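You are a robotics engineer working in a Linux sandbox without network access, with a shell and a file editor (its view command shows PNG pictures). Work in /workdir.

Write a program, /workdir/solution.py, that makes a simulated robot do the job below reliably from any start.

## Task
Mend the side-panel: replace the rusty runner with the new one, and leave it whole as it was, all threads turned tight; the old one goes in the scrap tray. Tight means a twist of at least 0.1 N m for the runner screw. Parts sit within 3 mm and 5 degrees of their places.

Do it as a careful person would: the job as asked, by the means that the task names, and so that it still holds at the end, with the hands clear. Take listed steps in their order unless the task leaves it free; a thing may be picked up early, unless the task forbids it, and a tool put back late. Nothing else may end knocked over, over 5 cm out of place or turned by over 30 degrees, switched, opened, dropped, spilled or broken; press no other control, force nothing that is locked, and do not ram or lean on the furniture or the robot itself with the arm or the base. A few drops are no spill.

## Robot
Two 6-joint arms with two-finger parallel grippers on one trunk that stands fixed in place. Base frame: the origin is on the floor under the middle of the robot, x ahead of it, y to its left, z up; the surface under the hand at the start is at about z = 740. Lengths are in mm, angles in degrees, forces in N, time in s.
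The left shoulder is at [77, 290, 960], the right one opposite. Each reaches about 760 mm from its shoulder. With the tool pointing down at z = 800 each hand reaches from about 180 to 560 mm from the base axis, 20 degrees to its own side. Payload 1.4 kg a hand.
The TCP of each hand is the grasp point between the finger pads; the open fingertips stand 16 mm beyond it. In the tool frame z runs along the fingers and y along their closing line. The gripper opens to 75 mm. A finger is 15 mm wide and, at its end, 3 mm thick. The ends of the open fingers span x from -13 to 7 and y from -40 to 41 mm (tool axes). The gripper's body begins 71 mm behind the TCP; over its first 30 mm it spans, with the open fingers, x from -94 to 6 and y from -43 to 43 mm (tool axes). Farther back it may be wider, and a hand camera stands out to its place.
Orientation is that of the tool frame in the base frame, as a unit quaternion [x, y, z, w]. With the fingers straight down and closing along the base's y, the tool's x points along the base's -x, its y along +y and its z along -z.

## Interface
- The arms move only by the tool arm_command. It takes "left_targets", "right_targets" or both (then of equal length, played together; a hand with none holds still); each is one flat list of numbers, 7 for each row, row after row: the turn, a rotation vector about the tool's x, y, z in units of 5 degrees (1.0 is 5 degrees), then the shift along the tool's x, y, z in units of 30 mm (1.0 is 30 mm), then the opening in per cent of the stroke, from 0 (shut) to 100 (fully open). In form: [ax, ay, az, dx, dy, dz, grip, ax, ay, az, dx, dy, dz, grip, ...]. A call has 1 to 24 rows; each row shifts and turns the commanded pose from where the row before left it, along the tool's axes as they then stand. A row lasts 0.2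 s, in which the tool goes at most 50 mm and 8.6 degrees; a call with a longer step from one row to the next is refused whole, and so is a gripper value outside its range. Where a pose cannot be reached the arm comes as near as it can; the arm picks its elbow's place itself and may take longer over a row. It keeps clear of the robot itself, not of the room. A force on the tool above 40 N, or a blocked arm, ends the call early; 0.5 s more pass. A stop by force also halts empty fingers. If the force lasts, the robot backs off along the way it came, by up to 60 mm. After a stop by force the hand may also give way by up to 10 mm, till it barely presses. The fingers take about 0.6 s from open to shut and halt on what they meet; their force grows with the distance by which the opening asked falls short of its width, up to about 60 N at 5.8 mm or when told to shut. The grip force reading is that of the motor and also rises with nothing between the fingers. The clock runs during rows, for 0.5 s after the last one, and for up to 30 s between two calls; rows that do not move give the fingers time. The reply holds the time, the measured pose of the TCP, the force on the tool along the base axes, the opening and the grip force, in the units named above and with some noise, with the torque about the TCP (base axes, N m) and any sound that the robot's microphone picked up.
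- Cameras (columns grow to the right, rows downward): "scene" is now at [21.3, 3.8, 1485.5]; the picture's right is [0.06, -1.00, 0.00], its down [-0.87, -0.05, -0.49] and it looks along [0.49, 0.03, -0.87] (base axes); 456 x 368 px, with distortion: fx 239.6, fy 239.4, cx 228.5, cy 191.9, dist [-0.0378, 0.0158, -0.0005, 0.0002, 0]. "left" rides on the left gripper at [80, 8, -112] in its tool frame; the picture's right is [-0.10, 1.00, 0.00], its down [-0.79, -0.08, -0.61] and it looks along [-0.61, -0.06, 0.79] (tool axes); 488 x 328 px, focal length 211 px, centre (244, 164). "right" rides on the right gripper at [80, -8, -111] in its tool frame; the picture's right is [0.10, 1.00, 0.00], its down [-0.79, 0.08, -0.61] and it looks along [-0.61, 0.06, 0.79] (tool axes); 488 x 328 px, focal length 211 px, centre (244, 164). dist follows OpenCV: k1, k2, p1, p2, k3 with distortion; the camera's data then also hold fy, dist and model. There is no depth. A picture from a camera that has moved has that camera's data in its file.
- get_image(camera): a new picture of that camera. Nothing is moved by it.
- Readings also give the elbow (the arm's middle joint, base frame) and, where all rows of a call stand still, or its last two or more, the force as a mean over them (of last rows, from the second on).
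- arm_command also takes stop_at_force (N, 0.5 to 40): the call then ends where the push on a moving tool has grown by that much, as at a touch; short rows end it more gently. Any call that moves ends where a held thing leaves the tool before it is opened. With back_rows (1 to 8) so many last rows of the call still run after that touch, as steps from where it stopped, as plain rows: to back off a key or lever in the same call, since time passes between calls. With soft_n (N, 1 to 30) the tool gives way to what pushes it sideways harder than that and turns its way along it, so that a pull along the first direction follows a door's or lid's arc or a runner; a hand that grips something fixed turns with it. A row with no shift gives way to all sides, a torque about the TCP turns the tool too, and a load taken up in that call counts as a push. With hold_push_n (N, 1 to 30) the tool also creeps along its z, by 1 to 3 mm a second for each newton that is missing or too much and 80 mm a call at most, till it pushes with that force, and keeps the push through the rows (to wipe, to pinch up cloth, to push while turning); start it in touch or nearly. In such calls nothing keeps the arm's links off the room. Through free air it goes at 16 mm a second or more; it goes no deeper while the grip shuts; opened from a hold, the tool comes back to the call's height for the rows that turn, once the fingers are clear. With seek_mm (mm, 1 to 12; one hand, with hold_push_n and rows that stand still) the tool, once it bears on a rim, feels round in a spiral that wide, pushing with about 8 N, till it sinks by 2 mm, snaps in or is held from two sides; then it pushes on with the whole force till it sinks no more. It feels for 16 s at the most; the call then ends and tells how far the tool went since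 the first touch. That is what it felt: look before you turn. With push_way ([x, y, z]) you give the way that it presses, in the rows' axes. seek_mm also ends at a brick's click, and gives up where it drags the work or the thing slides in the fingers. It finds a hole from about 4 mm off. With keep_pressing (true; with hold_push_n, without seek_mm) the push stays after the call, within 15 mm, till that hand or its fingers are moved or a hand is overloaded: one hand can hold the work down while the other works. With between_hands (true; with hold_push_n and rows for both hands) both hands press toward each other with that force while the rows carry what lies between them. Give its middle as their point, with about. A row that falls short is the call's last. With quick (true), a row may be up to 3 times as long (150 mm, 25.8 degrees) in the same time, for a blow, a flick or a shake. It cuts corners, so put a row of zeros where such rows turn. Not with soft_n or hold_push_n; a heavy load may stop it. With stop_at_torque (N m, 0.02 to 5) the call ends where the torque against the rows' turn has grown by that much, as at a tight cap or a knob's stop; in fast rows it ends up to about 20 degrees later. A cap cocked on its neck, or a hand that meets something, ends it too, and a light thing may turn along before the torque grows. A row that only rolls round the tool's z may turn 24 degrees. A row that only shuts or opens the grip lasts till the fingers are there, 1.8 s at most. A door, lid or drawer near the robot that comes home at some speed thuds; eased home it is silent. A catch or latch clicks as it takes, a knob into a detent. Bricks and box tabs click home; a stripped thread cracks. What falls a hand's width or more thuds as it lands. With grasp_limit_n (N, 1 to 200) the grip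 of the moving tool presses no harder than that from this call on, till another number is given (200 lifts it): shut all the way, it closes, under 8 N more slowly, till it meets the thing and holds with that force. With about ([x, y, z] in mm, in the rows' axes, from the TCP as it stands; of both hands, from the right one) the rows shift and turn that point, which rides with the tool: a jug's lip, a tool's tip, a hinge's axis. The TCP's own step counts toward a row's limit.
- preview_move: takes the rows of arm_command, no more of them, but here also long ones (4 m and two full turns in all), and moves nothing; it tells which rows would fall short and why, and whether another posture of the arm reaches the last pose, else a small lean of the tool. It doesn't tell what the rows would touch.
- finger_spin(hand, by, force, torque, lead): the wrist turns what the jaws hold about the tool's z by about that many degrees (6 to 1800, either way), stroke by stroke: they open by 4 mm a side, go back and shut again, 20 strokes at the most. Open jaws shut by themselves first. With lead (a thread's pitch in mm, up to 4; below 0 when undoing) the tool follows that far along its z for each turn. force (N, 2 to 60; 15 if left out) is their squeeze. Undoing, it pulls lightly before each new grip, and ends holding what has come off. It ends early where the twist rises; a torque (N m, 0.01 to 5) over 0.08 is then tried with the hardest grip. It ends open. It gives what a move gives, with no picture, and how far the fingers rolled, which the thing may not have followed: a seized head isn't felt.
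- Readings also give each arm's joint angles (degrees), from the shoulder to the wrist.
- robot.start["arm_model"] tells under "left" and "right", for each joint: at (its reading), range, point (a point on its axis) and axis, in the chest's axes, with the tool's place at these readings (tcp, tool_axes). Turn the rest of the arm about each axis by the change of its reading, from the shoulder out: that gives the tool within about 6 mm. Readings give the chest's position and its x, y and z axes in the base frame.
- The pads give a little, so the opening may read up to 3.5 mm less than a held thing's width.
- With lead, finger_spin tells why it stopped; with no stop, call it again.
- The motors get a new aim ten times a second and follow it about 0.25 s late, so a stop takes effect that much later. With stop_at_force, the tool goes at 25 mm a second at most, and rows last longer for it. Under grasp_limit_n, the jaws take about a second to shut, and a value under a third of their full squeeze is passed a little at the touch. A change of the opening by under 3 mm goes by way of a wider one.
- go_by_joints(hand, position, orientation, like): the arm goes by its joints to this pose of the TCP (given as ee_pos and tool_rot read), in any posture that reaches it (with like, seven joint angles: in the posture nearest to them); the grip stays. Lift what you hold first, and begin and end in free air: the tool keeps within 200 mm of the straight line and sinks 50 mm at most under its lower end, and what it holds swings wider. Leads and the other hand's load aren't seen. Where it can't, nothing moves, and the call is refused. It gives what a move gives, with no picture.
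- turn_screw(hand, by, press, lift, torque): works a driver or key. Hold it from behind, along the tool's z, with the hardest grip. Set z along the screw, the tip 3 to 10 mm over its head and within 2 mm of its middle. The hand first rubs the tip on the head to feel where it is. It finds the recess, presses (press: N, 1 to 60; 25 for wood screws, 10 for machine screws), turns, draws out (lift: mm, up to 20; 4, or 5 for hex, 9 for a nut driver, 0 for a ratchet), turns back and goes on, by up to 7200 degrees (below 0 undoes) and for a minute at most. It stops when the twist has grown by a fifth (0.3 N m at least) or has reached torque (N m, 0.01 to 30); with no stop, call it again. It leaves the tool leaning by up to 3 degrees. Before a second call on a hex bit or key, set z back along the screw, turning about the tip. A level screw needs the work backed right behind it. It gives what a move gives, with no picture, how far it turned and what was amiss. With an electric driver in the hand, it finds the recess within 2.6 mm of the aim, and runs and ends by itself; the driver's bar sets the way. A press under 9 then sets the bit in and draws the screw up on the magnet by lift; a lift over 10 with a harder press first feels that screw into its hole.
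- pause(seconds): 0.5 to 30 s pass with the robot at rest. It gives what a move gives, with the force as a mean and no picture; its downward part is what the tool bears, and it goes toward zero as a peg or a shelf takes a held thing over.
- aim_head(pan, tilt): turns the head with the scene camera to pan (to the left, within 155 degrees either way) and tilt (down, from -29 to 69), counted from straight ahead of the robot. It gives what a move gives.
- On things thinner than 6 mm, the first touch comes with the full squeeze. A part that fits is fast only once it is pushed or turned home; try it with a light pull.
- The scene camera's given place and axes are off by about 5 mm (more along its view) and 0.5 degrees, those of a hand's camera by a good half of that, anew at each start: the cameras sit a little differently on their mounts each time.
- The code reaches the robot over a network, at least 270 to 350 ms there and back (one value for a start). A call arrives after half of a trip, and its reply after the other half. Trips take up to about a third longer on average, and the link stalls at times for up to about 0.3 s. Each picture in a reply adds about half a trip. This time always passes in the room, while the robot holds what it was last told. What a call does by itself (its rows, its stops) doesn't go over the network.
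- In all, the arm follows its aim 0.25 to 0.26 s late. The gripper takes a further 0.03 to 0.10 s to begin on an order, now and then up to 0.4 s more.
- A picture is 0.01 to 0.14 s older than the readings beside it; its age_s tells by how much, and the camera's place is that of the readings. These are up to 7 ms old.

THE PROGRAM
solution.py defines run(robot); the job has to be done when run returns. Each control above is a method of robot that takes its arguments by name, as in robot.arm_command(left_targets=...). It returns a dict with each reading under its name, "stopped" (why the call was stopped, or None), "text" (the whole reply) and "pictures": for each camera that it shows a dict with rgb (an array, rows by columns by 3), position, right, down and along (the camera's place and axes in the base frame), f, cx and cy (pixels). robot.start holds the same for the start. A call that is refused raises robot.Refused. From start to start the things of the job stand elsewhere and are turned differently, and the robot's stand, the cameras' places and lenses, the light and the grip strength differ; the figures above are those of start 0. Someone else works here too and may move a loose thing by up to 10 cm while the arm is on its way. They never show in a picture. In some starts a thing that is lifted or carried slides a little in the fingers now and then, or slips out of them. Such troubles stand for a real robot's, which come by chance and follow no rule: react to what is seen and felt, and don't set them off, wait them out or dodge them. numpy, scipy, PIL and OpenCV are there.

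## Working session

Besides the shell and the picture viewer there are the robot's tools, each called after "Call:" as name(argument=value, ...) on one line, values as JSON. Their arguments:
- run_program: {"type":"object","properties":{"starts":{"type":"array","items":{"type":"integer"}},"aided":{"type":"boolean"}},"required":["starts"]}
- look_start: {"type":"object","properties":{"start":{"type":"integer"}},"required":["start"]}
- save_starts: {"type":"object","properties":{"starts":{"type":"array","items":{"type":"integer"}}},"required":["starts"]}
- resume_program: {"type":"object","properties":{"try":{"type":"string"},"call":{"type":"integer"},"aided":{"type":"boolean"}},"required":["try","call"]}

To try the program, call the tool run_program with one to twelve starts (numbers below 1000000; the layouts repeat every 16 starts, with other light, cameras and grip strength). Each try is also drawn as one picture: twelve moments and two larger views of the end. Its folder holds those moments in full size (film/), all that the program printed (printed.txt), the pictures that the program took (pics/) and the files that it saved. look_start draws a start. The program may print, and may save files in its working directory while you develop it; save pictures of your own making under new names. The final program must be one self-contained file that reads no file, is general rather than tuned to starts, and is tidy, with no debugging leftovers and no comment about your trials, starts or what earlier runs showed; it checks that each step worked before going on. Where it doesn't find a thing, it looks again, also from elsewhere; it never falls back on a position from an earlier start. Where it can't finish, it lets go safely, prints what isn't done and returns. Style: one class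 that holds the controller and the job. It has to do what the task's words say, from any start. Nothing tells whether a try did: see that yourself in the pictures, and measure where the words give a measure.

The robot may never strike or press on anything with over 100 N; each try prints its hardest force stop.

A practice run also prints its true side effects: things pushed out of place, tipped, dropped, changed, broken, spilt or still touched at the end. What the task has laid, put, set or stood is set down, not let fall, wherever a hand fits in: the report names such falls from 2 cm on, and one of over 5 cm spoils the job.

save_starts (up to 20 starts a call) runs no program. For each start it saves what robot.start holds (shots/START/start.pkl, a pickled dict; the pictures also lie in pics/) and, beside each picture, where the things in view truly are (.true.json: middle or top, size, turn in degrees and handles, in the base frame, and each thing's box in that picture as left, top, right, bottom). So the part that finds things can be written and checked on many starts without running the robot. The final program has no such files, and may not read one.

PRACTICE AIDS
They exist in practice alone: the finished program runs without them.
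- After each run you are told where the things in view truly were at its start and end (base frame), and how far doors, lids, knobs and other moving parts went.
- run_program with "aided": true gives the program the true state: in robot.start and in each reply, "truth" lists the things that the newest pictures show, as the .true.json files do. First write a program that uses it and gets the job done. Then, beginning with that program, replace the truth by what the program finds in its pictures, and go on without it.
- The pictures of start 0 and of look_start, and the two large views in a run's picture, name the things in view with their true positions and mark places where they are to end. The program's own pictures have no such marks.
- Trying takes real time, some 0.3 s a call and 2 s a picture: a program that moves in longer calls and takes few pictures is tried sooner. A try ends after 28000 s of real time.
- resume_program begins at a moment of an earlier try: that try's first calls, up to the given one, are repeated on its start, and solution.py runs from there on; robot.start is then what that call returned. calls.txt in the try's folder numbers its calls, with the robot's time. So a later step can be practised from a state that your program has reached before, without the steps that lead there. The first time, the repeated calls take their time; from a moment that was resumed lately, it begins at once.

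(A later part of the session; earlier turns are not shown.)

```bash
cd /workdir; cat src/a_head.py src/b_arm.py src/d_move.py
```

```text
"""Mend the side-panel: swap its rusty runner for the new one.

The screws are turned with the fingertips and wait in the screw stand meanwhile.
Places are given in the jig's frame (origin on the table under the panel's middle,
y along the panel); the hand cameras keep each arm's model true to that frame.
"""
import re
from itertools import combinations, product

import cv2
import numpy as np
from scipy.optimize import linprog
from scipy.spatial.transform import Rotation

HANDS = ("left", "right")
JOINTS = [0, 1, 3, 4, 5, 6]
PLAY = np.array([0.12, 0.12, 0.15, 0.22, 0.25, 0.3])     # degrees
DRIFT = 0.006
TABLE_Z = 740.0
BOARD = 27.3                    # heights over the table
FLOOR = BOARD + 1.3
RIM = BOARD + 1.5               # of the pocket in which a runner sits
STAND = 19.3
SEAT = np.array([-25.0, 0.0, BOARD])
SCREW_YS = (-85.0, 10.0, 105.0)
PANEL_HOLES = [(SEAT[0], y, FLOOR) for y in SCREW_YS]
STAND_HOLES = [(x, 224.9, STAND) for x in (-35.0, 0.0, 35.0)]
SLOTS = ((55, 7.5), (-22, 3.8), (-50, 7.5))     # along a runner: middle and half length
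ENDS = [(0, -120, 0), (0, 120, 0)]
SHANK = 10.6
PROUD = 4.3                     # how far a screw stands out of the stand
TURNS = 6                       # from tight to the thread's end, 1 mm each
TIGHT = 0.1                     # N m
CORNER = np.array([6.0, 0, 16])  # the fingertips' lowest corner, in the tool's frame
PAD = np.array([1.0, 0, 12])    # where the fingertips hold a fallen screw
LEANS = range(-34, 42, 5)
FINGER = np.array([[(x0, 0, z), (x1, 0, z), (x1, thick, z), (x0, thick, z)]       # three cuts through one
                   for x0, x1, thick, z in ((-5, 7, 3, 17), (-28, 9, 9, -12), (-80, 11, 25, -58))], float)
FINGER_CUTS = np.r_[np.linspace(*FINGER[:2], 9), np.linspace(*FINGER[1:], 5)[1:]]
FINGER_EDGES = np.linspace(FINGER_CUTS, np.roll(FINGER_CUTS, 1, axis=1), 4, endpoint=False).reshape(-1, 3)
HAND_CORNERS = [*product((-85, 8), (-52, 52), (-60, -100)), *product([105], (-30, 30), (-105, -135))]
HAND_BALLS = np.array([(-60, 0, -85, 60), (80, 0, -112, 35), (-43, 0, -180, 55), (0, 0, -10, 45)])
CRUISE = 75.0                   # height of the fingertips on their way

# Looks: log brightness and log red-to-blue, counted from the table's.
TABLE, PINE, OAK, RAIL = (0, 0), (0.45, 0.35), (0.15, 0.75), (0.35, 0.55)
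RUST, STEEL, BLACK, PAINT = (-0.45, 0.65), (0.3, -0.12), (-0.9, 0), (-0.55, 0.1)
SHINE = (0.4, -0.05)
MIRROR = (np.nan, -0.1)         # bare steel may show any brightness

# Stencils for the view from above. Each part is a sum of (cue, x0, x1, y0, y1, weight); the parts multiply.
GRID = np.dstack([*np.mgrid[-600:601:4, -600:601:4], np.zeros((301, 301))])
JIG_STENCIL = [[("warm", -85, 85, -172, 172, 2), ("warm", -120, 120, -200, 200, -2), ("warm", -60, 60, 208, 240, 0.3),
                ("dark", -45, -5, -125, 125, 0.4), ("dark", 5, 45, -125, 125, -0.4)]]
TRAY_STENCIL = [[("red", -50, 50, -145, 145, 2), ("red", -76, 76, -172, 172, -2)]]
DRIVER_STENCIL = [[("blue", -64, 64, -20, 20, 1.5), ("blue", -96, 96, -60, 60, -1.5)]]
RUST_STENCIL = [[("rust", -20, 20, -116, 124, 1.5), ("rust", -40, 40, -144, 152, -1.5)]]
STEEL_STENCIL = [[("edge", -24, -16, -124, 124, 1.5), ("edge", 16, 24, -124, 124, 1.5),
                  ("edge", -40, 40, -160, 160, -3), ("dark", -16, 16, -100, 124, -0.5),
                  ("warm", -16, 16, -124, 124, -1)],
                 [("dark", -12, 12, -122, -110, 1.5), ("dark", -32, 32, -148, -84, -1.5),
                  ("light", -60, 60, -170, -130, -1)]]


def frame(rot=None, pos=(0, 0, 0)):
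    pose = np.eye(4)
    pose[:3, :3], pose[:3, 3] = np.eye(3) if rot is None else rot, pos
    return pose


def spin(degrees):
    """Rotation matrix of a rotation vector in degrees."""
    return cv2.Rodrigues(np.radians(np.asarray(degrees, float)))[0]


def flat(x, y, z=0.0, yaw=0.0):
    return frame(spin([0, 0, yaw]), (x, y, z))


def nudge(step):
    """Pose of a shift in mm and a rotation vector in degrees; apart() undoes it."""
    return frame(spin(step[3:]), step[:3])


def apart(pose):
    return np.r_[pose[:3, 3], Rotation.from_matrix(pose[:3, :3]).as_rotvec(degrees=True)]


def inv(pose):
    return frame(pose[:3, :3].T, -pose[:3, :3].T @ pose[:3, 3])


def carry(pose, points):
    return np.asarray(points, float) @ pose[:3, :3].T + pose[:3, 3]


def wrap(degrees):
    return (degrees + 180) % 360 - 180


def yaw_of(pose):
    return np.degrees(np.arctan2(pose[1, 0], pose[0, 0]))


def pointing(azimuth, lean):
    """Tool axes with the fingers down, leaning toward the azimuth, the camera behind them."""
    return spin([0, 0, azimuth]) @ spin([0, -lean, 0]) @ np.diag([-1.0, 1.0, -1.0])


def spread_of(*deviations):
    return np.diag(np.square(deviations, dtype=float))


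def placed(rot, point, at):
    """The tool's pose with these axes that brings its own point to a place."""
    return frame(rot, np.asarray(at, float) - rot @ point)


def pinch_point(lean, out=0.0):
    """The point of the tool, level with the fingertips' lowest corner, for a screw whose head is so far above."""
    angle = np.radians(lean)
    back = min(6, (1.2 + out / 2) / np.tan(angle))
    return CORNER + back * np.array([-np.cos(angle), 0, np.sin(angle)])


def raised(pose, height):
    return flat(0, 0, height) @ pose


def level(pose, height):
    return flat(*pose[:2, 3], height, yaw_of(pose))


def box(x0, x1, y0, y1, z0, z1, look, at=(0, 0, 0)):
    return np.r_[np.minimum((x0, y0, z0), (x1, y1, z1)) + at,
                 np.maximum((x0, y0, z0), (x1, y1, z1)) + at, look]


def jig_boxes():
    boxes = [box(-85, 85, -172, 172, 1, 8.8, PINE), box(-63, 63, -150, 150, 8.8, BOARD, OAK),
             box(33, 63, -150, 150, BOARD, 42, RAIL), box(-61.8, 61.8, 206.7, 243.1, 1, STAND, RAIL),
             box(-36.5, -13.5, -138.7, -129.3, BOARD, BOARD + 0.1, PAINT)]
    for end in (-1, 1):
        boxes.append(box(-85, 85, 150 * end, 172 * end, 8.8, 20.2, PINE))
        boxes += [box(63 * s, 85 * s, 110 * end, 150 * end, 8.8, 20.2, PINE) for s in (-1, 1)]
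    return boxes


def runner_boxes(look, at=(0, 0, 0)):
    """A runner about the middle of its underside, with its stop toward -y."""
    wide, high = (22.1, 10.8) if look is RUST else (22.5, 12.4)
    boxes = [box(-wide, wide, -125, 125, 0, 1.3, look, at), box(-13.4, 13.4, -123.4, -108.4, 1.3, 10, BLACK, at)]
    boxes += [box(-2.1, 2.1, y - half, y + half, 1.3, 1.4, BLACK, at) for y, half in SLOTS]
    for side in (-1, 1):
        boxes.append(box(20.9 * side, wide * side, -125, 125, 1.3, high, look, at))
        if look is RUST:
            boxes.append(box(17.5 * side, 20.8 * side, 28, 96, 8.7, 9.6, SHINE, at))
    return boxes


def runner_solids(pose):
    """The corners of a runner in short lengths."""
    return [carry(pose, [(x, y + end, z) for x in (-23, 23) for end in (0, 50) for z in (0, 13)])
            for y in range(-125, 125, 50)]


def hole_miss(pose):
    """How far a runner's holes lie from the panel's, at the most."""
    return np.linalg.norm((carry(pose, [(0, y, 0) for y in SCREW_YS]) - PANEL_HOLES)[:, :2], axis=1).max()


def screw_solids(pose):
    """Points round a screw's shank and round its head; the pose is its tip's, with z toward the head."""
    shank, head = ((1.8, -1), (2.5, 0), (2.5, SHANK)), ((5.3, SHANK), (5.3, SHANK + 3), (4, SHANK + 4.6))
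    return [carry(pose, [(r * np.cos(a), r * np.sin(a), z) for r, z in rings for a in np.arange(12) * np.pi / 6])
            for rings in (shank, head)]


def in_hole(hole, out):
    """The pose of a screw that stands so far out of a hole."""
    return flat(hole[0], hole[1], hole[2] + out - SHANK)


def loose_in(hole):
    """How far a loose screw stands out of a hole."""
    return TURNS if hole in PANEL_HOLES else PROUD


def shape(boxes, rings=(), ground=TABLE, either=False):
    """Points along the edges of boxes and of level rings (x, y, z, radius, contrast inward).

    With either, an edge may be lighter on either side.
    """
    boxes, rows = np.array(boxes), []
    for low, high in zip(boxes[:, :3], boxes[:, 3:6]):
        for axis in range(3):
            length = high[axis] - low[axis]
            if length < 4:
                continue
            mark = high[2] - low[2] < 0.5
            count = max(2, int(length / (2 if mark else 5)))
            for first in (low, high):
                for second in (high,) if mark else (low, high):
                    points = np.zeros((count, 8))
                    points[:, axis] = low[axis] + length * (np.arange(count) + 0.75) / (count + 0.5)
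                    one, other = [k for k in range(3) if k != axis]
                    points[:, one], points[:, other], points[:, 3 + axis] = first[one], second[other], 1
                    rows.append(points)
    for x, y, z, radius, *contrast in rings:
        for angle in np.arange(10) * np.pi / 5:
            c, s = np.cos(angle), np.sin(angle)
            rows.append([[x + radius * c, y + radius * s, z, -s, c, 0, *contrast]])
    rows = np.concatenate(rows)
    rows = rows[np.unique(rows[:, :6].round(1), axis=0, return_index=True)[1]]
    return {"boxes": boxes, "points": rows[:, :3], "along": rows[:, 3:6], "contrast": rows[:, 6:],
            "ground": ground, "either": either}


def fingertips(gap):
    """The outline of both fingers as a hand's camera sees it, in the tool's frame."""
    lines = [((6.4, 2.3, 14), (7.4, 5.8, -10), 1), ((7.4, 6.9, -15), (8.4, 14.1, -35), 1),
             ((-9.3, 0, 10), (-26.6, 0, -14), -1)]
    rows = []
    for side in (-1, 1):
        for *ends, sign in lines:
            start, end = (np.array(ends) + (0, gap / 2, 0)) * (1, side, 1)
            along = (end - start) / np.linalg.norm(end - start)
            rows += [[*point, *along, side * sign, 0] for point in np.linspace(start, end, 12)]
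    rows = np.array(rows)
    return {"boxes": np.array([box(0, 1, 0, 1, 900, 901, TABLE)]), "ground": TABLE, "either": False,
            "points": rows[:, :3], "along": rows[:, 3:6], "contrast": rows[:, 6:]}


LYING = frame(spin([0, -74.5, 0]), (6.7, 0, 2.4))      # a screw, from the ground under its middle
STANDING = flat(0, 0, 1.2)
JIG_BOXES = jig_boxes()
OLD = {"name": "rusty runner", "stencil": RUST_STENCIL, "slots": 0.04,
       "on table": shape(runner_boxes(RUST)), "on panel": shape(runner_boxes(RUST), ground=OAK)}
NEW = {"name": "new runner", "stencil": STEEL_STENCIL, "slots": 0.3,
       "on table": shape(runner_boxes(STEEL), either=True), "on panel": shape(runner_boxes(MIRROR), ground=OAK)}


class Failed(Exception):
    """A step did not work and cannot be made good."""


class Slipped(Failed):
    """What a hand carried has left its fingers."""


class Mender:
    def __init__(self, robot):
        self.robot = robot
        self.now = dict(robot.start)
        self.random = np.random.default_rng(1)
        self.chain = {hand: self.read_chain(robot.start["arm_model"][hand]) for hand in HANDS}
        self.aim = {hand: self.reading(hand) for hand in HANDS}
        self.grip = {hand: self.gap(hand) for hand in HANDS}
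        # Estimated: the jig's place, and each arm's joint offsets, joint play, overall bias and camera mount.
        names = ("offset", "play", "bias", "mount")
        self.part = {hand: {name: slice(4 + 24 * k + 6 * n, 10 + 24 * k + 6 * n) for n, name in enumerate(names)}
                     for k, hand in enumerate(HANDS)}
        arm = np.r_[1.0, 1.3, 1.0, 3.5, 1.8, 1.8, PLAY, 14, 8, 8, 0.7, 1.3, 1.0, 2.2, 3.0, 3.0, 0.3, 0.3, 0.3]
        self.state, self.spread = np.zeros(52), np.diag(np.r_[6.0, 6.0, 1.0, 0.5, arm, arm] ** 2)
        self.seen_at = {hand: self.joints(hand) for hand in HANDS}
        self.mount = {}
        self.on_panel = runner_boxes(RUST, SEAT)
        self.screws = {hole: 0.0 for hole in PANEL_HOLES}     # how high each stands out of its hole
        self.lag = {hand: np.zeros(6) for hand in HANDS}
        self.rested = dict(self.seen_at)     # where each arm's lag was last felt
        self.hidden = []                # solids on the jig that the fixture leaves out
        self.held = {}                  # a carried runner's pose in the tool's frame
        self.laden = set()              # the hands that carry something
        self.doubts = 0                 # pictures in a row in which the jig was not as it should be
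        self.head = self.now["head pan, tilt"]
        self.from_base = self.driver = self.tray = self.bare = None
        for hand in HANDS:
            self.find_mount(hand, robot.start["pictures"][hand])

    # ------------------------------------------------------------------ the arms' models

    def read_chain(self, model):
        chest = frame(np.array(self.now["chest axes"], float).T, self.now["chest position"])
        points, axes = carry(chest, model["point"])[JOINTS], np.array(model["axis"], float)[JOINTS] @ chest[:3, :3].T
        axes /= np.linalg.norm(axes, axis=1)[:, None]
        twists = np.zeros((6, 4, 4))
        twists[:, :3, :3], twists[:, :3, 3] = np.cross(np.eye(3), axes[:, None]), np.cross(points, axes)
        tool = frame(Rotation.from_matrix(np.array(model["tool_axes"]).T).as_matrix(), model["tcp"])
        return {"at": np.array(model["at"])[JOINTS], "range": np.array(model["range"])[JOINTS], "tool": chest @ tool,
                "shoulder": points[0], "twists": twists}

    def forward(self, hand, angles):
        """The tool's pose in the base frame, and its shift and turn for a degree of each joint."""
        chain = self.chain[hand]
        twists, turns = chain["twists"], np.radians(angles - chain["at"])[:, None, None]
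        links = np.eye(4) + np.sin(turns) * twists + (1 - np.cos(turns)) * twists @ twists
        for k in range(1, 6):
            links[k] = links[k - 1] @ links[k]
        pose, twists = links[5] @ chain["tool"], links @ twists @ np.linalg.inv(links)
        return pose, np.hstack([np.radians(twists[:, :3] @ pose[:, 3]), twists[:, (2, 0, 1), (1, 2, 0)]]).T

    def inverse(self, hand, pose, angles):
        """Joint angles for a pose in the base frame, and by how many mm they miss it."""
        low, high = self.chain[hand]["range"].T
        weight = np.array([1, 1, 1, 3.5, 3.5, 3.5])
        for _ in range(30):
            here, rates = self.forward(hand, angles)
            turn = cv2.Rodrigues(pose[:3, :3] @ here[:3, :3].T)[0][:, 0]
            miss = weight * np.concatenate([pose[:3, 3] - here[:3, 3], np.degrees(turn)])
            rates = weight[:, None] * rates
            change = np.linalg.solve(rates.T @ rates + 0.03 * np.eye(6), rates.T @ miss)
            moved = np.clip(angles + change * min(1, 25 / (np.abs(change).max() + 1e-9)), low - 8, high + 8)
            if np.abs(moved - angles).max() < 0.002:
                break
            angles = moved
        return angles, np.linalg.norm(miss)

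    def reading(self, hand):
        return frame(Rotation.from_quat(self.now[hand + "_tool_rot"]).as_matrix(), self.now[hand + "_ee_pos"])

    def joints(self, hand):
        return self.inverse(hand, self.reading(hand), np.array(self.now[hand + "_joint angles"])[JOINTS])[0]
< truncated lines 323-346 >
...ck, miss

    def tool(self, hand):
        return self.tool_at(hand, self.joints(hand), self.state)

    def lens(self, hand, state):
        """The hand camera's pose in the tool's frame."""
        return self.mount[hand] @ nudge(state[self.part[hand]["mount"]])

    def age(self, hand):
        """The farther an arm has moved since its last picture, the less that picture tells."""
        angles, part = self.joints(hand), self.part[hand]
        way = np.abs(angles - self.seen_at[hand])
        self.seen_at[hand] = angles
        keep = np.ones(len(self.state))
        keep[part["play"]] = np.exp(-0.05 - way / 2 - way.max() / 30)
        self.state *= keep
        self.spread *= np.outer(keep, keep)
        self.spread[part["play"], part["play"]] += np.diag(PLAY ** 2 * (1 - keep[part["play"]] ** 2))
        self.spread[part["offset"], part["offset"]] += np.eye(6) * DRIFT ** 2 * way.max()

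    def expect(self, predict):
        """A pose that follows from the state, and its nudge for a unit of each of the state's parts."""
        pose = predict(self.state)
        units = 1e-3 * np.eye(len(self.state))
        return pose, 1e3 * np.array([apart(predict(self.state + unit) @ inv(pose)) for unit in units]).T

    def learn(self, predict, rates, pose, spread):
        """Takes in that the predicted pose is this one, now known within this spread."""
        before = rates @ self.spread @ rates.T
        gain = self.spread @ rates.T @ np.linalg.inv(before)
        for _ in range(4):
            self.state = self.state + gain @ apart(pose @ inv(predict(self.state)))
        self.spread = self.spread - gain @ (before - spread) @ gain.T
        self.spread = (self.spread + self.spread.T) / 2

    def fixture(self):
        """The jig, the stand and the panel with what is on them now."""
        rings = [(x, y, z + out + 2.7, 5.3, 0.3, -0.5) for (x, y, z), out in self.screws.items()]
        rings += [(*hole, 2.6, -1, -0.3) for hole in STAND_HOLES if hole not in self.screws]
        return shape(JIG_BOXES + self.on_panel, rings)

    def find_mount(self, hand, picture):
        """Learns from the open fingers' outline how the hand's camera sits."""
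        view = self.prepare(picture)
        self.mount[hand] = inv(self.reading(hand)) @ view["given"]

        def predict(state):
            return self.lens(hand, state)

        camera, rates = self.expect(predict)
        step, after, good, _ = self.fit(view, fingertips(self.gap(hand)), camera, rates @ self.spread @ rates.T)
        if good > 40:
            self.learn(predict, rates, nudge(step) @ camera, after)
        self.say("mount", hand, round(good))

    def take_in(self, hand, picture):
        """Corrects the arm's model by the jig's edges in a hand's picture; gives the view with its camera's pose."""
        view = self.prepare(picture)
        self.age(hand)
        angles, to_lens = self.joints(hand), inv(self.lens(hand, self.state))
        view = self.masked(view, [carry(to_lens, solid) for solid in self.hand_solids(self.gap(hand))])

        def predict(state):
            return self.tool_at(hand, angles, state) @ self.lens(hand, state)

        camera, rates = self.expect(predict)
        hidden = [carry(inv(camera), solid) for solid in self.hidden]
        if hand in self.held:
            hidden += runner_solids(to_lens @ self.held[hand])
        rest = self.masked(view, hidden)
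        body, play, known = self.fixture(), self.part[hand]["play"], self.spread
        for widen in (0, 0.7, 2):
            self.spread = known.copy()
            self.spread[play, play] += widen ** 2 * np.eye(6)
            step, after, good, shown = self.fit(rest, body, camera, rates @ self.spread @ rates.T)
            found = good > 25 and good > 0.42 * shown
            if found or shown < 25:
                break
        if found:
            self.learn(predict, rates, nudge(step) @ camera, after)
        else:
            self.spread = known
        self.doubts = 0 if found else self.doubts + (shown > 150)
        view["camera"] = predict(self.state)
        view["found"], view["score"] = found, (good, shown, widen)  # DEV
        view["step"] = (nudge(step) @ camera @ to_lens)[:3, 3] - (camera @ to_lens)[:3, 3]  # DEV
        return view


    # ------------------------------------------------------------------ moving

    def call(self, name, **arguments):
        reply = getattr(self.robot, name)(**arguments)
        self.now.update(reply)
        return reply

    def look(self, hand):
        view = self.take_in(hand, self.call("get_image", camera=hand)["pictures"][hand])
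        if self.doubts > 5:
            raise Failed("the jig and the panel no longer look as they should")
        return view

    def send(self, hand, path, **options):
        """Plays one row for each (pose as read, opening in mm); longer steps are split. Tells why it stopped."""
        rows, aims, aim, scale = [], [], self.aim[hand], 3 if options.get("quick") else 1
        for pose, gap in path:
            step = apart(inv(aim) @ pose)
            count = int(np.ceil(max(np.linalg.norm(step[:3]) / 48, np.linalg.norm(step[3:]) / 8.4, 1e-3) / scale))
            for k in range(count):
                shift = spin(-step[3:] * k / count) @ step[:3] / count
                rows.append([*step[3:] / count / 5, *shift / 30, min(100.0, gap / 0.75)])
                aims.append(aim @ nudge(step * (k + 1) / count))
            aim = pose
        self.aim[hand], self.grip[hand] = path[-1]
        for first in range(0, len(rows), 24):
            numbers = [float(number) for row in rows[first:first + 24] for number in row]
            reply = self.call("arm_command", **{hand + "_targets": numbers}, **options)
            short = next((text for name, text in reply.items() if "out of reach" in name), None)
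            if reply["stopped"]:
                self.aim[hand] = self.reading(hand)
            elif short:                 # the row that falls short is the call's last
                self.aim[hand] = aims[first + int(re.findall(r"row (\d+)", short)[-1]) - 1]
            if hand in self.laden and (self.gap(hand) < 2 or "left the tool" in str(reply["stopped"])):
                self.laden.remove(hand)
                raise Slipped(f"the {hand} hand lost what it carried")
            if reply["stopped"] or short:
                return reply["stopped"] or short
        return None

    def follow(self, hand, poses, gap=None, lag=0, **options):
        """Sets the grip, then plays a row for each pose in the jig's frame, allowing for a lag of the joints."""
        angles, path = self.joints(hand), [] if gap is None else [(self.aim[hand], gap)]
        for pose in poses:
            angles = self.angles_for(hand, pose, angles)[0]
            path.append((self.forward(hand, angles - lag)[0], self.grip[hand] if gap is None else gap))
        return self.send(hand, path, **options)

    def squeeze(self, hand, gap):
        return self.send(hand, [(self.aim[hand], gap)])

    def release(self, hand, gap, heights):
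        """Opens the fingers where they are, and rises by these heights."""
        self.laden.discard(hand)
        self.held.pop(hand, None)
        self.follow(hand, [], gap, grasp_limit_n=200)
        self.follow(hand, [raised(self.tool(hand), height) for height in heights])

    def bearing(self, hand, place):
        """The direction from the shoulder to a place in the jig's frame."""
        x, y, _ = place - carry(inv(self.jig(self.state)), self.chain[hand]["shoulder"])
        return np.degrees(np.arctan2(y, x))

    def posture(self, hand, pose):
        """Joint angles for a pose, and how many degrees they keep from where the arm is not to be trusted."""
        side, bearing = (1 if hand == "right" else -1), self.bearing(hand, pose[:3, 3])
        guess = np.array([side * (bearing + self.state[3]), 30, 80, 50, 90, side * wrap(bearing - yaw_of(pose) - 180)])
        angles, miss = self.angles_for(hand, pose, guess)
        low, high = self.chain[hand]["range"].T
        return angles, min(*(angles - low - 4), *(high - angles - 4), angles[2] - 42) - miss

    def room(self, pose, balls):
        """How far balls (x, y, z, radius) that ride with a pose keep from the electric driver and its block."""
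        if self.driver is None:
            return np.inf
        points = carry(pose, balls[:, :3])
        width = np.where(points[:, 2] - balls[:, 3] < 75, 65, 25)
        return (np.linalg.norm(points[:, :2] - self.driver, axis=1) - balls[:, 3] - width).min()

    def ground(self, points, margin):
        """The height of the jig, what is on it and the tray under these points, or within a margin beside them."""
        heads = [box(-5, 5, -5, 5, 0, out + 4.6, STEEL, hole) for hole, out in self.screws.items()]
        boxes, x, y = np.array(JIG_BOXES + self.on_panel + heads), points[..., :1], points[..., 1:2]
        left, front, right, back = (boxes[:, (0, 1, 3, 4)] + (-margin, -margin, margin, margin)).T
        heights = np.where((x > left) & (x < right) & (y > front) & (y < back), boxes[:, 5], -1).max(-1)
        inside = self.in_tray(points)
        return np.select([np.abs(inside) < 3 + max(margin, 0), inside > 0], [28, self.tray[2, 3]], heights)

    def in_tray(self, points):
        """How far inside the tray's rim these points are."""
        return ((47, 142) - np.abs(carry(inv(self.tray), points)[..., :2])).min(-1)

    def clearance(self, pose, gaps, margin):
        """How high the hand, at each of these openings, keeps over the jig and over what may lie on the table."""
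        fingers = carry(pose, [(FINGER_EDGES + (0, gap / 2, 0)) * (1, side, 1) for gap in gaps for side in (-1, 1)])
        body = carry(pose, HAND_CORNERS)
        return min((fingers[..., 2] - self.ground(fingers, margin)).min(),
                   (body[:, 2] - np.maximum(self.ground(body, 30), 28) - 6).min())

    def ease(self, hand, poses):
        """The least margin, of the joints in degrees or of the hand from the driver in mm, at these poses."""
        return min(min(self.posture(hand, pose)[1], self.room(pose, HAND_BALLS)) for pose in poses)

    def route(self, hand, angles, poses):
        """Joint angles, a row apart, that lead evenly through the poses; the shoulder makes up for any dip."""
        steps = []
        for pose in poses:
            goal = self.posture(hand, pose)[0]
            way = [self.forward(hand, between)[0] for between in np.linspace(angles, goal, 7)]
            moves = np.array([apart(inv(one) @ other) for one, other in zip(way, way[1:])])
            rows = 6 * (np.linalg.norm(moves.reshape(-1, 2, 3), axis=2) / (46, 8)).max()
            heights = np.linspace(carry(way[0], CORNER)[2], carry(way[-1], CORNER)[2], int(rows) + 2)
            for between, height in zip(np.linspace(angles, goal, len(heights))[1:], heights[1:]):
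                pose, rates = self.forward(hand, between)
                between[1] += max(0, height - 3 - carry(pose, CORNER)[2]) / min(rates[2, 1], -2)
                steps.append(between)
            angles = goal
        return steps

    def travel(self, hand, poses, gap=None):
        gap = self.grip[hand] if gap is None else gap
        steps = self.route(hand, self.joints(hand), poses)
        if self.send(hand, [(self.forward(hand, angles)[0], gap) for angles in steps]):
            raise Failed(f"the {hand} arm was stopped on its way")

    def lifted(self, hand, height=CRUISE):
        """The tool's pose straight above where it is, with the fingertips at least this high."""
        pose = self.tool(hand)
        return raised(pose, max(0, height - carry(pose, CORNER)[2]))

    def park(self, hand):
        side = 1 if hand == "left" else -1
        rest = inv(self.jig(self.state)) @ frame(pointing(25 * side, 10), (230, 420 * side, TABLE_Z + 220))
        if np.linalg.norm(self.tool(hand)[:3, 3] - rest[:3, 3]) > 60:
            self.travel(hand, [self.lifted(hand, 110), rest])

    def go_over(self, hand, pose, gap=None):
        """Clears the other arm away and brings this one to cruising height over a pose."""
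        self.park(HANDS[hand == "left"])
        over = raised(pose, max(0, CRUISE - carry(pose, CORNER)[2]))
        far = np.linalg.norm(over[:2, 3] - self.tool(hand)[:2, 3]) > 220
        self.travel(hand, [self.lifted(hand)] + [raised(over, 30)] * int(far) + [over], gap)

    def trailing(self, hand):
        """By how many degrees each joint is off its command."""
        angles = self.joints(hand)
        return angles - self.inverse(hand, self.aim[hand], angles)[0]

    def approach(self, hand, pose, via=()):
        """Comes down to a pose with each joint turning its own way, so that friction always leaves the same lag."""
        start = self.joints(hand)
        steps = self.route(hand, start, via)
        goal = self.angles_for(hand, pose, steps[-1] if via else start)[0]
        rise = self.angles_for(hand, raised(pose, 30), goal)[0] - goal
        upward = np.where(self.forward(hand, goal)[1][2] < -1, -1, 1)
        swing = np.where(np.abs(rise) > 0.4, np.sign(rise), upward) * np.maximum(2.8 - np.abs(rise), 0)
        way = [(0, 22), (0.5, 34), (1, 36), (1, 34), (0.5, 28), (0, 19), (0, 11), (0, 5), (0, 0)][2 * bool(via):]
        steps += [self.angles_for(hand, raised(pose, height), goal)[0] + share * swing for share, height in way]
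        if self.send(hand, [(self.forward(hand, angles - self.lag[hand])[0], self.grip[hand]) for angles in steps]):
            return
        if np.abs(self.trailing(hand)).max() > 6:       # the command is not what it was taken for
            self.aim[hand], self.lag[hand] = self.reading(hand), np.zeros(6)
        elif self.force(hand)[2] < 4:
            anew = np.abs(goal - self.rested[hand]).max() > 6
            self.lag[hand] = self.lag[hand] + (1 if anew else 0.6) * (self.trailing(hand) - self.lag[hand])
            self.rested[hand] = goal
        else:
            self.lag[hand] = self.lag[hand] - rise / 6
        self.say("   lag", self.trailing(hand), apart(inv(pose) @ self.tool(hand)))

    def settle(self, hand, pose, points, tolerance, tries=5):
        """Hovers until these points of the tool are where this pose has them; tells by how much they miss."""
        for _ in range(tries):
            self.approach(hand, pose)
            miss = np.linalg.norm((carry(self.tool(hand), points) - carry(pose, points)) * (1, 1, 0.4), axis=-1).max()
            if miss < tolerance:
                break
        self.say("  settled", _ + 1, round(miss, 2))
        return miss

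    def sink(self, hand, pose, depth, **options):
        """Goes on slowly downward from a pose that was settled at."""
        depths = np.linspace(0, depth, int(np.ceil(abs(depth) / 4)) + 1)[1:]
        return self.follow(hand, [raised(pose, -down) for down in depths], lag=self.lag[hand], **options)
```

```bash
cd /workdir; cat src/i_job.py src/h_runners.py; cat dev/tail.py
```

```text
    # ------------------------------------------------------------------ the job

    def calibrate(self, hand):
        """Shows the jig to a hand's camera from several sides."""
        hole = max(PANEL_HOLES, key=lambda hole: self.ease(hand, [self.pinching(hand, hole, 20)]))
        self.go_over(hand, raised(self.pinching(hand, hole, 20), 110), 20)
        self.look(hand)
        for turn in (-45, 45):
            self.travel(hand, [raised(self.pinching(hand, hole, 25, turn), 55)])
            self.look(hand)

    def begin(self):
        self.survey()
        self.find_tray()
        for hand in HANDS:
            self.calibrate(hand)

    def withdraw(self):
        """Sets down whatever is held and takes both hands out of the way."""
        for hand in HANDS:
            pose = self.tool(hand)
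            if hand in self.laden:
                self.laden.remove(hand)
                depths = np.linspace(0, self.clearance(pose, [self.gap(hand)], 0), 9)[1:]
                self.follow(hand, [raised(pose, -depth) for depth in depths], stop_at_force=8)
            if carry(pose, CORNER)[2] < 150:
                self.release(hand, self.gap(hand) + 12 * (self.grip[hand] == 0), (10, 25))
        for hand in HANDS:
            self.park(hand)

    def steps(self):
        screws = list(zip(("first", "second", "third"), PANEL_HOLES, STAND_HOLES))
        return [("find the panel", self.begin),
                *[(f"undo the {name} screw", self.undo_screw, hole) for name, hole, _ in screws],
                *[(f"take the {name} screw out", self.move_screw, hole, spare) for name, hole, spare in screws],
                ("scrap the rusty runner", self.scrap_old_runner),
                ("seat the new runner", self.seat_new_runner),
                *[(f"put the {name} screw in", self.move_screw, spare, hole)
                  for name, hole, spare in screws[2:] + screws[:2]],
                *[(f"tighten the {name} screw", self.tighten_screw, hole, spare) for name, hole, spare in screws],
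                ("take the hands away", self.withdraw)]

    def attempt(self, name, step, *arguments):
        """Does a step, up to three times, withdrawing after each failure; tells whether it worked."""
        for _ in range(3):
            try:
                step(*arguments)
                return True
            except (Failed, self.robot.Refused) as failure:
                print(f"Could not {name}: {failure}.")
            try:
                self.withdraw()
            except (Failed, self.robot.Refused) as failure:
                print(f"Could not withdraw: {failure}.")
        return False

    def mend(self):
        steps = self.steps()
        while steps and self.attempt(*steps[0]):
            del steps[0]
        print("Not done: " + ", ".join(step[0] for step in steps) + "." if steps else "The side-panel is mended.")

    # ------------------------------------------------------------------ runners

    def plan_grip(self, pose, goals):
        """The hand, its pose in the runner's frame and the goal that suit best, of (cost, pose) goals."""
        plans = []
        for hand, way, offset, lean in product(HANDS, (-90, 90), (-45, -20, 0, 20, 45), (10, 18, 26, 34)):
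            grip = placed(pointing(way, lean), CORNER, (0, offset, 0))
            margin = self.ease(hand, [raised(pose, height) @ grip for height in (0, 60)])
            if margin < -3:
                continue
            over = raised(pose @ grip, 6)
            free = next((room for room in (9, 6, 3, 1) if self.clearance(over, (64, 58, 52), room) > 0), -3)
            for cost, goal in goals:
                least = min(margin, free, self.ease(hand, [raised(goal, height) @ grip for height in (0, 45)]))
                merit = min(least, 8) + 4 * min(least - 3, 0) - cost - abs(offset) / 20 - lean / 15
                plans.append((merit, hand, grip, goal))
        if not plans:
            raise Failed("a runner is out of reach")
        self.say("plan", max(plans, key=lambda plan: plan[0])[:2])
        return max(plans, key=lambda plan: plan[0])[1:]

    def sweep(self, hand, start, goal):
        """Tool poses that take the held runner level from one pose to another, clear of the driver."""
        grip, balls = inv(self.held[hand]), np.array([(0, y, 0, 25) for y in range(-110, 111, 55)])

        def azimuth(pose):
            bearing = self.bearing(hand, (pose @ grip)[:3, 3])
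            return bearing + wrap(yaw_of(pose @ grip) + 180 - bearing)

        first = np.array([*start[:2, 3], yaw_of(start)])
        last = np.array([*goal[:2, 3], yaw_of(start) + azimuth(goal) - azimuth(start)])
        plans = []
        for share, turned, back in product((0.5, 0.1, 0.9), (0.5, 0.1, 0.9), (0, 50, 100)):
            via = first + (last - first) * (share, share, turned) - (back, 0, 0)
            stations = np.r_[np.linspace(first, via, 4), np.linspace(via, last, 4)[1:]]
            way = [flat(x, y, CRUISE, yaw) for x, y, yaw in stations]
            margin = min(self.ease(hand, [pose @ grip for pose in way]) + 15, *(self.room(pose, balls) for pose in way))
            plans.append((min(margin, 20) - back / 50 - abs(share - turned), way))
        self.say("sweep", max(plans, key=lambda plan: plan[0])[0])
        return [pose @ grip for pose in max(plans, key=lambda plan: plan[0])[1]]

    def take_runner(self, hand, kind, pose, grip, spread):
        """Grips a runner across its walls, just above its underside; tells where it lay, or None if it isn't held."""
        self.go_over(hand, pose @ grip, 64)
        pose = self.locate_runner(hand, kind, pose, spread)
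        if pose is None:
            return None
        self.approach(hand, raised(pose @ grip, 24))
        pose = self.locate_runner(hand, kind, pose, spread / 9)
        if pose is None:
            return None
        self.settle(hand, raised(pose @ grip, 19), CORNER, 1.5)
        self.sink(hand, raised(pose @ grip, 19), 14)
        self.say("landed", apart(inv(pose) @ self.tool(hand) @ inv(grip)), self.ft(hand)[0])
        self.follow(hand, [], 0, grasp_limit_n=200)
        self.say("gripped", self.gap(hand), apart(inv(pose) @ self.tool(hand) @ inv(grip)), self.ft(hand)[0])
        if not 38 < self.gap(hand) < 50:
            self.release(hand, self.gap(hand) + 16, (8, 20, 40, 60))
            return None
        held = inv(self.tool(hand)) @ pose      # the pads square its walls and centre it
        self.held[hand] = frame(spin(np.degrees(np.cross(held[:3, 0], (0, np.sign(held[1, 0]), 0))))) @ held
        self.held[hand][1, 3], self.hidden = 0, []
        self.laden.add(hand)
        return pose

    def ease_in(self, hand):
        """Works the held runner into its pocket: tilted, so that one edge drops in and slides to a corner."""
        def holding(x, y, z, tilt):
            edge = frame(spin([0, tilt, 0]), SEAT + (x + 22.5, y, z))
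            return edge @ flat(-22.5, 0) @ inv(self.held[hand])

        def slide(*step, **options):
            way = np.linspace(at, at + step, int(np.abs(step).max() / 4) + 3)[1:]
            self.follow(hand, [holding(*station) for station in way], lag=self.lag[hand], **options)
            at[:] += step
            at[2] += np.clip(0.8 * (self.force(hand)[2] - 3.5), -1.5, 3)
            self.say("  slid", at, apart(inv(flat(*SEAT)) @ self.tool(hand) @ self.held[hand]), self.ft(hand)[0], self.true("runner"))
            return (self.tool(hand) @ self.held[hand])[:2, 3] - SEAT[:2]

        def shove(way):
            place = slide(*11 * way, 0, 0)
            for _ in range(5):
                arrived = place @ way > -0.8
                place = slide(*4.5 * way, 0, 0)
                if arrived:
                    break

        at = np.array([-3.5, 3.5, 9, 4])
        self.settle(hand, holding(*at), carry(self.held[hand], ENDS), 1.5, 3)
        slide(0, 0, -14, 0, grasp_limit_n=18)
        shove(np.array([0, -1]))
        at[1] = max(at[1], -9)
        shove(np.array([1, 0]))
        slide(0, 0, -2, -6)
        slide(-at[0], -at[1], 0, 2)
        slide(0, 0, 3, 0)

    def lay_runner(self, hand, kind, goal):
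        """Sets a held runner down: the old one in the tray, the new one in the pocket or at a lay-by."""
        if kind is OLD:
            self.look(hand)
            self.settle(hand, raised(goal, 28) @ inv(self.held[hand]), carry(self.held[hand], ENDS), 5, 3)
            self.sink(hand, raised(goal, 28) @ inv(self.held[hand]), 33)
            return
        self.approach(hand, raised(goal, 18) @ inv(self.held[hand]))
        seen = self.locate_runner(hand, kind, self.tool(hand) @ self.held[hand], spread_of(1, 4, 1, 1, 0.3, 0.5))
        if seen is not None:
            self.held[hand] = inv(self.tool(hand)) @ seen
        if hole_miss(goal) < 1:
            self.ease_in(hand)
        else:
            self.approach(hand, raised(goal, 9) @ inv(self.held[hand]))
            self.sink(hand, raised(goal, 9) @ inv(self.held[hand]), 14, grasp_limit_n=18)

    def move_runner(self, kind, pose, fallen, goals):
        """Takes a runner to the best of some goals; gives the hand and where it let go of it, or None, None."""
        hand, grip, goal = self.plan_grip(pose, goals)
        self.say("goal", apart(goal), apart(grip))
        spread = spread_of(8, 8, 4, 3, 5, 4) if fallen else spread_of(6, 6, 2, 1, 1, 3)
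        pose = self.take_runner(hand, kind, pose, grip, spread)
        if pose is None:
            return None, None
        try:
            self.follow(hand, [raised(self.tool(hand), height) for height in (6, 14, 24)])
            self.travel(hand, self.sweep(hand, pose, goal))
            self.say("carried", self.gap(hand), self.true("rusty runner" if kind is OLD else "runner"))
            self.lay_runner(hand, kind, goal)
        except Slipped as slip:
            print(f"Looking for the {kind['name']}: {slip}.")
        pose = self.tool(hand) @ self.held[hand]
        self.say("letting go", apart(pose), self.ft(hand)[0], self.true("rusty runner" if kind is OLD else "runner"))
        self.release(hand, self.gap(hand) + 16, (8, 20, 40, 60))
        return hand, pose

    def scrap_old_runner(self):
        """Lays the rusty runner in the tray, and looks that it lies within the rim."""
        last, fallen, self.on_panel = None, not self.on_panel, []
        for _ in range(6):
            self.find_tray()
            pose = self.find_runner(OLD, last) if fallen else flat(*SEAT)
            self.say("in tray?", self.in_tray(carry(pose, ENDS)))
            if self.in_tray(carry(pose, ENDS)).min() > 4:
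                self.hidden = []
                return
            _, last = self.move_runner(OLD, pose, fallen, [(0, self.tray @ flat(0, 0, 0, yaw)) for yaw in (0, 180)])
            fallen = True
        raise Failed("the rusty runner is not in the tray")

    def lay_bys(self):
        """Places, each with a cost, at which to change grip: askew on the panel, or on the bare table before it."""
        askew = [(15 + abs(y) / 20, flat(-40, y, RIM, yaw)) for yaw in (-20, 20) for y in (-40, 0, 40)]
        before = [flat(-145, y, 0, yaw) for yaw in (-8, 8) for y in (-240, -180, -120, -40, 40)]
        footprint = np.dstack([*np.mgrid[-32:33:8, -136:137:8], np.zeros((9, 35))])
        return askew + [(20, pose) for pose in before if self.on_grid(self.bare, carry(pose, footprint)).mean() > 0.97]

    def seat_new_runner(self):
        """Lays the new runner over the panel's holes, by way of a lay-by where one grip can't turn it so far."""
        pose, fallen = self.find_runner(NEW), False
        for _ in range(9):
            hand, last = self.move_runner(NEW, pose, fallen, [(0, flat(*SEAT))] + self.lay_bys())
            pose = hand and self.locate_runner(hand, NEW, self.resting(last), spread_of(3, 3, 1.5, 0.3, 0.3, 1.5))
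            self.say("lies", pose is not None and (apart(inv(flat(*SEAT)) @ pose), hole_miss(pose)), self.true("runner"))
            fallen = pose is None
            if fallen:
                pose = self.find_runner(NEW, last)
            elif hole_miss(pose) < 1.8:
                self.on_panel, self.hidden = runner_boxes(MIRROR, SEAT), []
                return
        raise Failed("the new runner is not in its pocket")

import pickle, time, sys, builtins
np.set_printoptions(precision=2,suppress=True,linewidth=200)
RESUME=None
class Dev(Mender):
    def __init__(s,robot):
        s.log=[('start',robot.start)]; s.out=open('out.txt','w'); s.n=0; s.truth={}; s.views=[]; s.t0=time.time()
        s.drops=[]; s.rng=np.random.default_rng(int(robot.start['left_ee_pos'][0]*10))
        Mender.__init__(s,robot); s.note(robot.start); s.p0=s.truth.get('oak side-panel',{}).get('centre',[0,0])[:2]
    def note(s,r):
        for t in r.get('truth') or []:
            if 'centre' in t:
                o=s.truth.get(t['name'])
                if o and 'screw' not in t['name'][-5:] and 'runner' not in t['name'] and np.abs(np.subtract(o['centre'],t['centre'])).max()>2: s.say('MOVED',t['name'],o['centre'],t['centre'])
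                if o and t['name']=='runner' and not s.held and np.abs(np.subtract(o['centre'],t['centre'])).max()>8: s.say('MOVED',t['name'],o['centre'],t['centre'])
                s.truth[t['name']]=t
    def call(s,name,**k):
        if s.now['time_s']>2300: raise KeyboardInterrupt
        s.n+=1; r=Mender.call(s,name,**k); s.log.append((name,r)); s.note(r)
        if r.get('stopped'): s.say('STOPPED',r['stopped'][:110])
        for l in r.get('text','').splitlines():
            if 'sound' in l.lower() or 'heard' in l.lower(): s.say('SOUND',l[:150])
        return r
    def send(s,hand,path,**k):
        "test hook: opens the fingers after so many rows of a carry"
        if hand in s.laden and s.drops and s.drops[0] is not None:
            if len(path)>s.drops[0]:
                n=max(1,s.drops.pop(0)); s.drops.insert(0,None); g=s.gap(hand)+12
                s.laden.remove(hand); Mender.send(s,hand,path[:n]+[(p,g) for p,_ in (path[n:n+1] or path[-1:])],**k); s.laden.add(hand)
                s.say('DROP',apart(s.tool(hand))); return Mender.send(s,hand,[(s.aim[hand],0)])
            s.drops[0]-=len(path)
        return Mender.send(s,hand,path,**k)
    def attempt(s,name,*a):
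        s.say('=== STAGE',name); r=Mender.attempt(s,name,*a); s.keep(); return r
    def withdraw(s): s.say('WITHDRAW',repr(sys.exc_info()[1])); Mender.withdraw(s)
    def say(s,*a): print(f"#{s.n} t={s.now['time_s']:.0f}",*a,file=s.out,flush=True)
    def take_in(s,h,*a,**k):
        v=Mender.take_in(s,h,*a,**k); s.views.append(dict(state=s.state.copy(),n=s.n,hand=h,camera=v['camera'],tool=s.tool(h),score=v['score'],rgb=v['rgb'],gap=s.gap(h)))
        if s.loud or not v['found'] or v['score'][2]: s.say('look',h[0],'%.0f/%d w%g'%v['score'],v['found'],v['step'].round(1))
        return v
    loud=False
    def screws_true(s,near=None):
        T=[((np.array(t['centre'])-[*s.p0,740]).astype(int).tolist(),int(t['yaw']),t['tilt']) for t in s.now.get('truth') or [] if t['name']=='runner screw']
        return T if near is None else [t for t in T if np.hypot(t[0][0]-near[0],t[0][1]-near[1])<20]
    def true(s,name):
        t=[t for t in s.now.get('truth') or [] if t['name']==name and 'centre' in t]
        return t and ((np.array(t[0]['centre'])-[*s.p0,740]).astype(int).tolist(),int(t[0]['yaw']),t[0]['tilt'])
    def keep(s):
        "snapshot of the controller for a resumed run"
        pickle.dump({k:v for k,v in s.__dict__.items() if k not in('chain','robot','log','out','views','now','t0')},open(f'keep{s.n}.pkl','wb')); s.say('KEEP')
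    def load(s,f): s.__dict__.update({k:v for k,v in pickle.load(open('/workdir/runs/'+f,'rb')).items() if k!='chain'})
    def ft(s,h): return np.array(s.now[h+'_ft_force']),np.array(s.now[h+'_wrist_torque'])
def run(robot):
    if RESUME:
        first=pickle.load(open('/workdir/runs/'+RESUME.split('/')[0]+'/log.pkl','rb'))[0][1]
        robot.start.setdefault('arm_model',first['arm_model']); robot.start['pictures']=first['pictures']
    m=Dev(robot)
    if RESUME: m.load(RESUME)
    def both(*a,**k):
        builtins.print(*a,**k)
        if 'file' not in k: m.say('PRINT',*a)
    globals()['print']=both
    try: job(m)
    except (Failed,KeyboardInterrupt) as e: print('FAILED',e); m.say('FAILED',e)
    finally: pickle.dump(m.log,open('log.pkl','wb')); pickle.dump(m.views,open('views.pkl','wb')); print('real s',round(time.time()-m.t0))
def setup(m):
    m.state[:2]=m.truth['oak side-panel']['centre'][:2]
    for h in HANDS: m.find_mount(h,m.robot.start['pictures'][h]); m.take_in(h,m.robot.start['pictures'][h])
```

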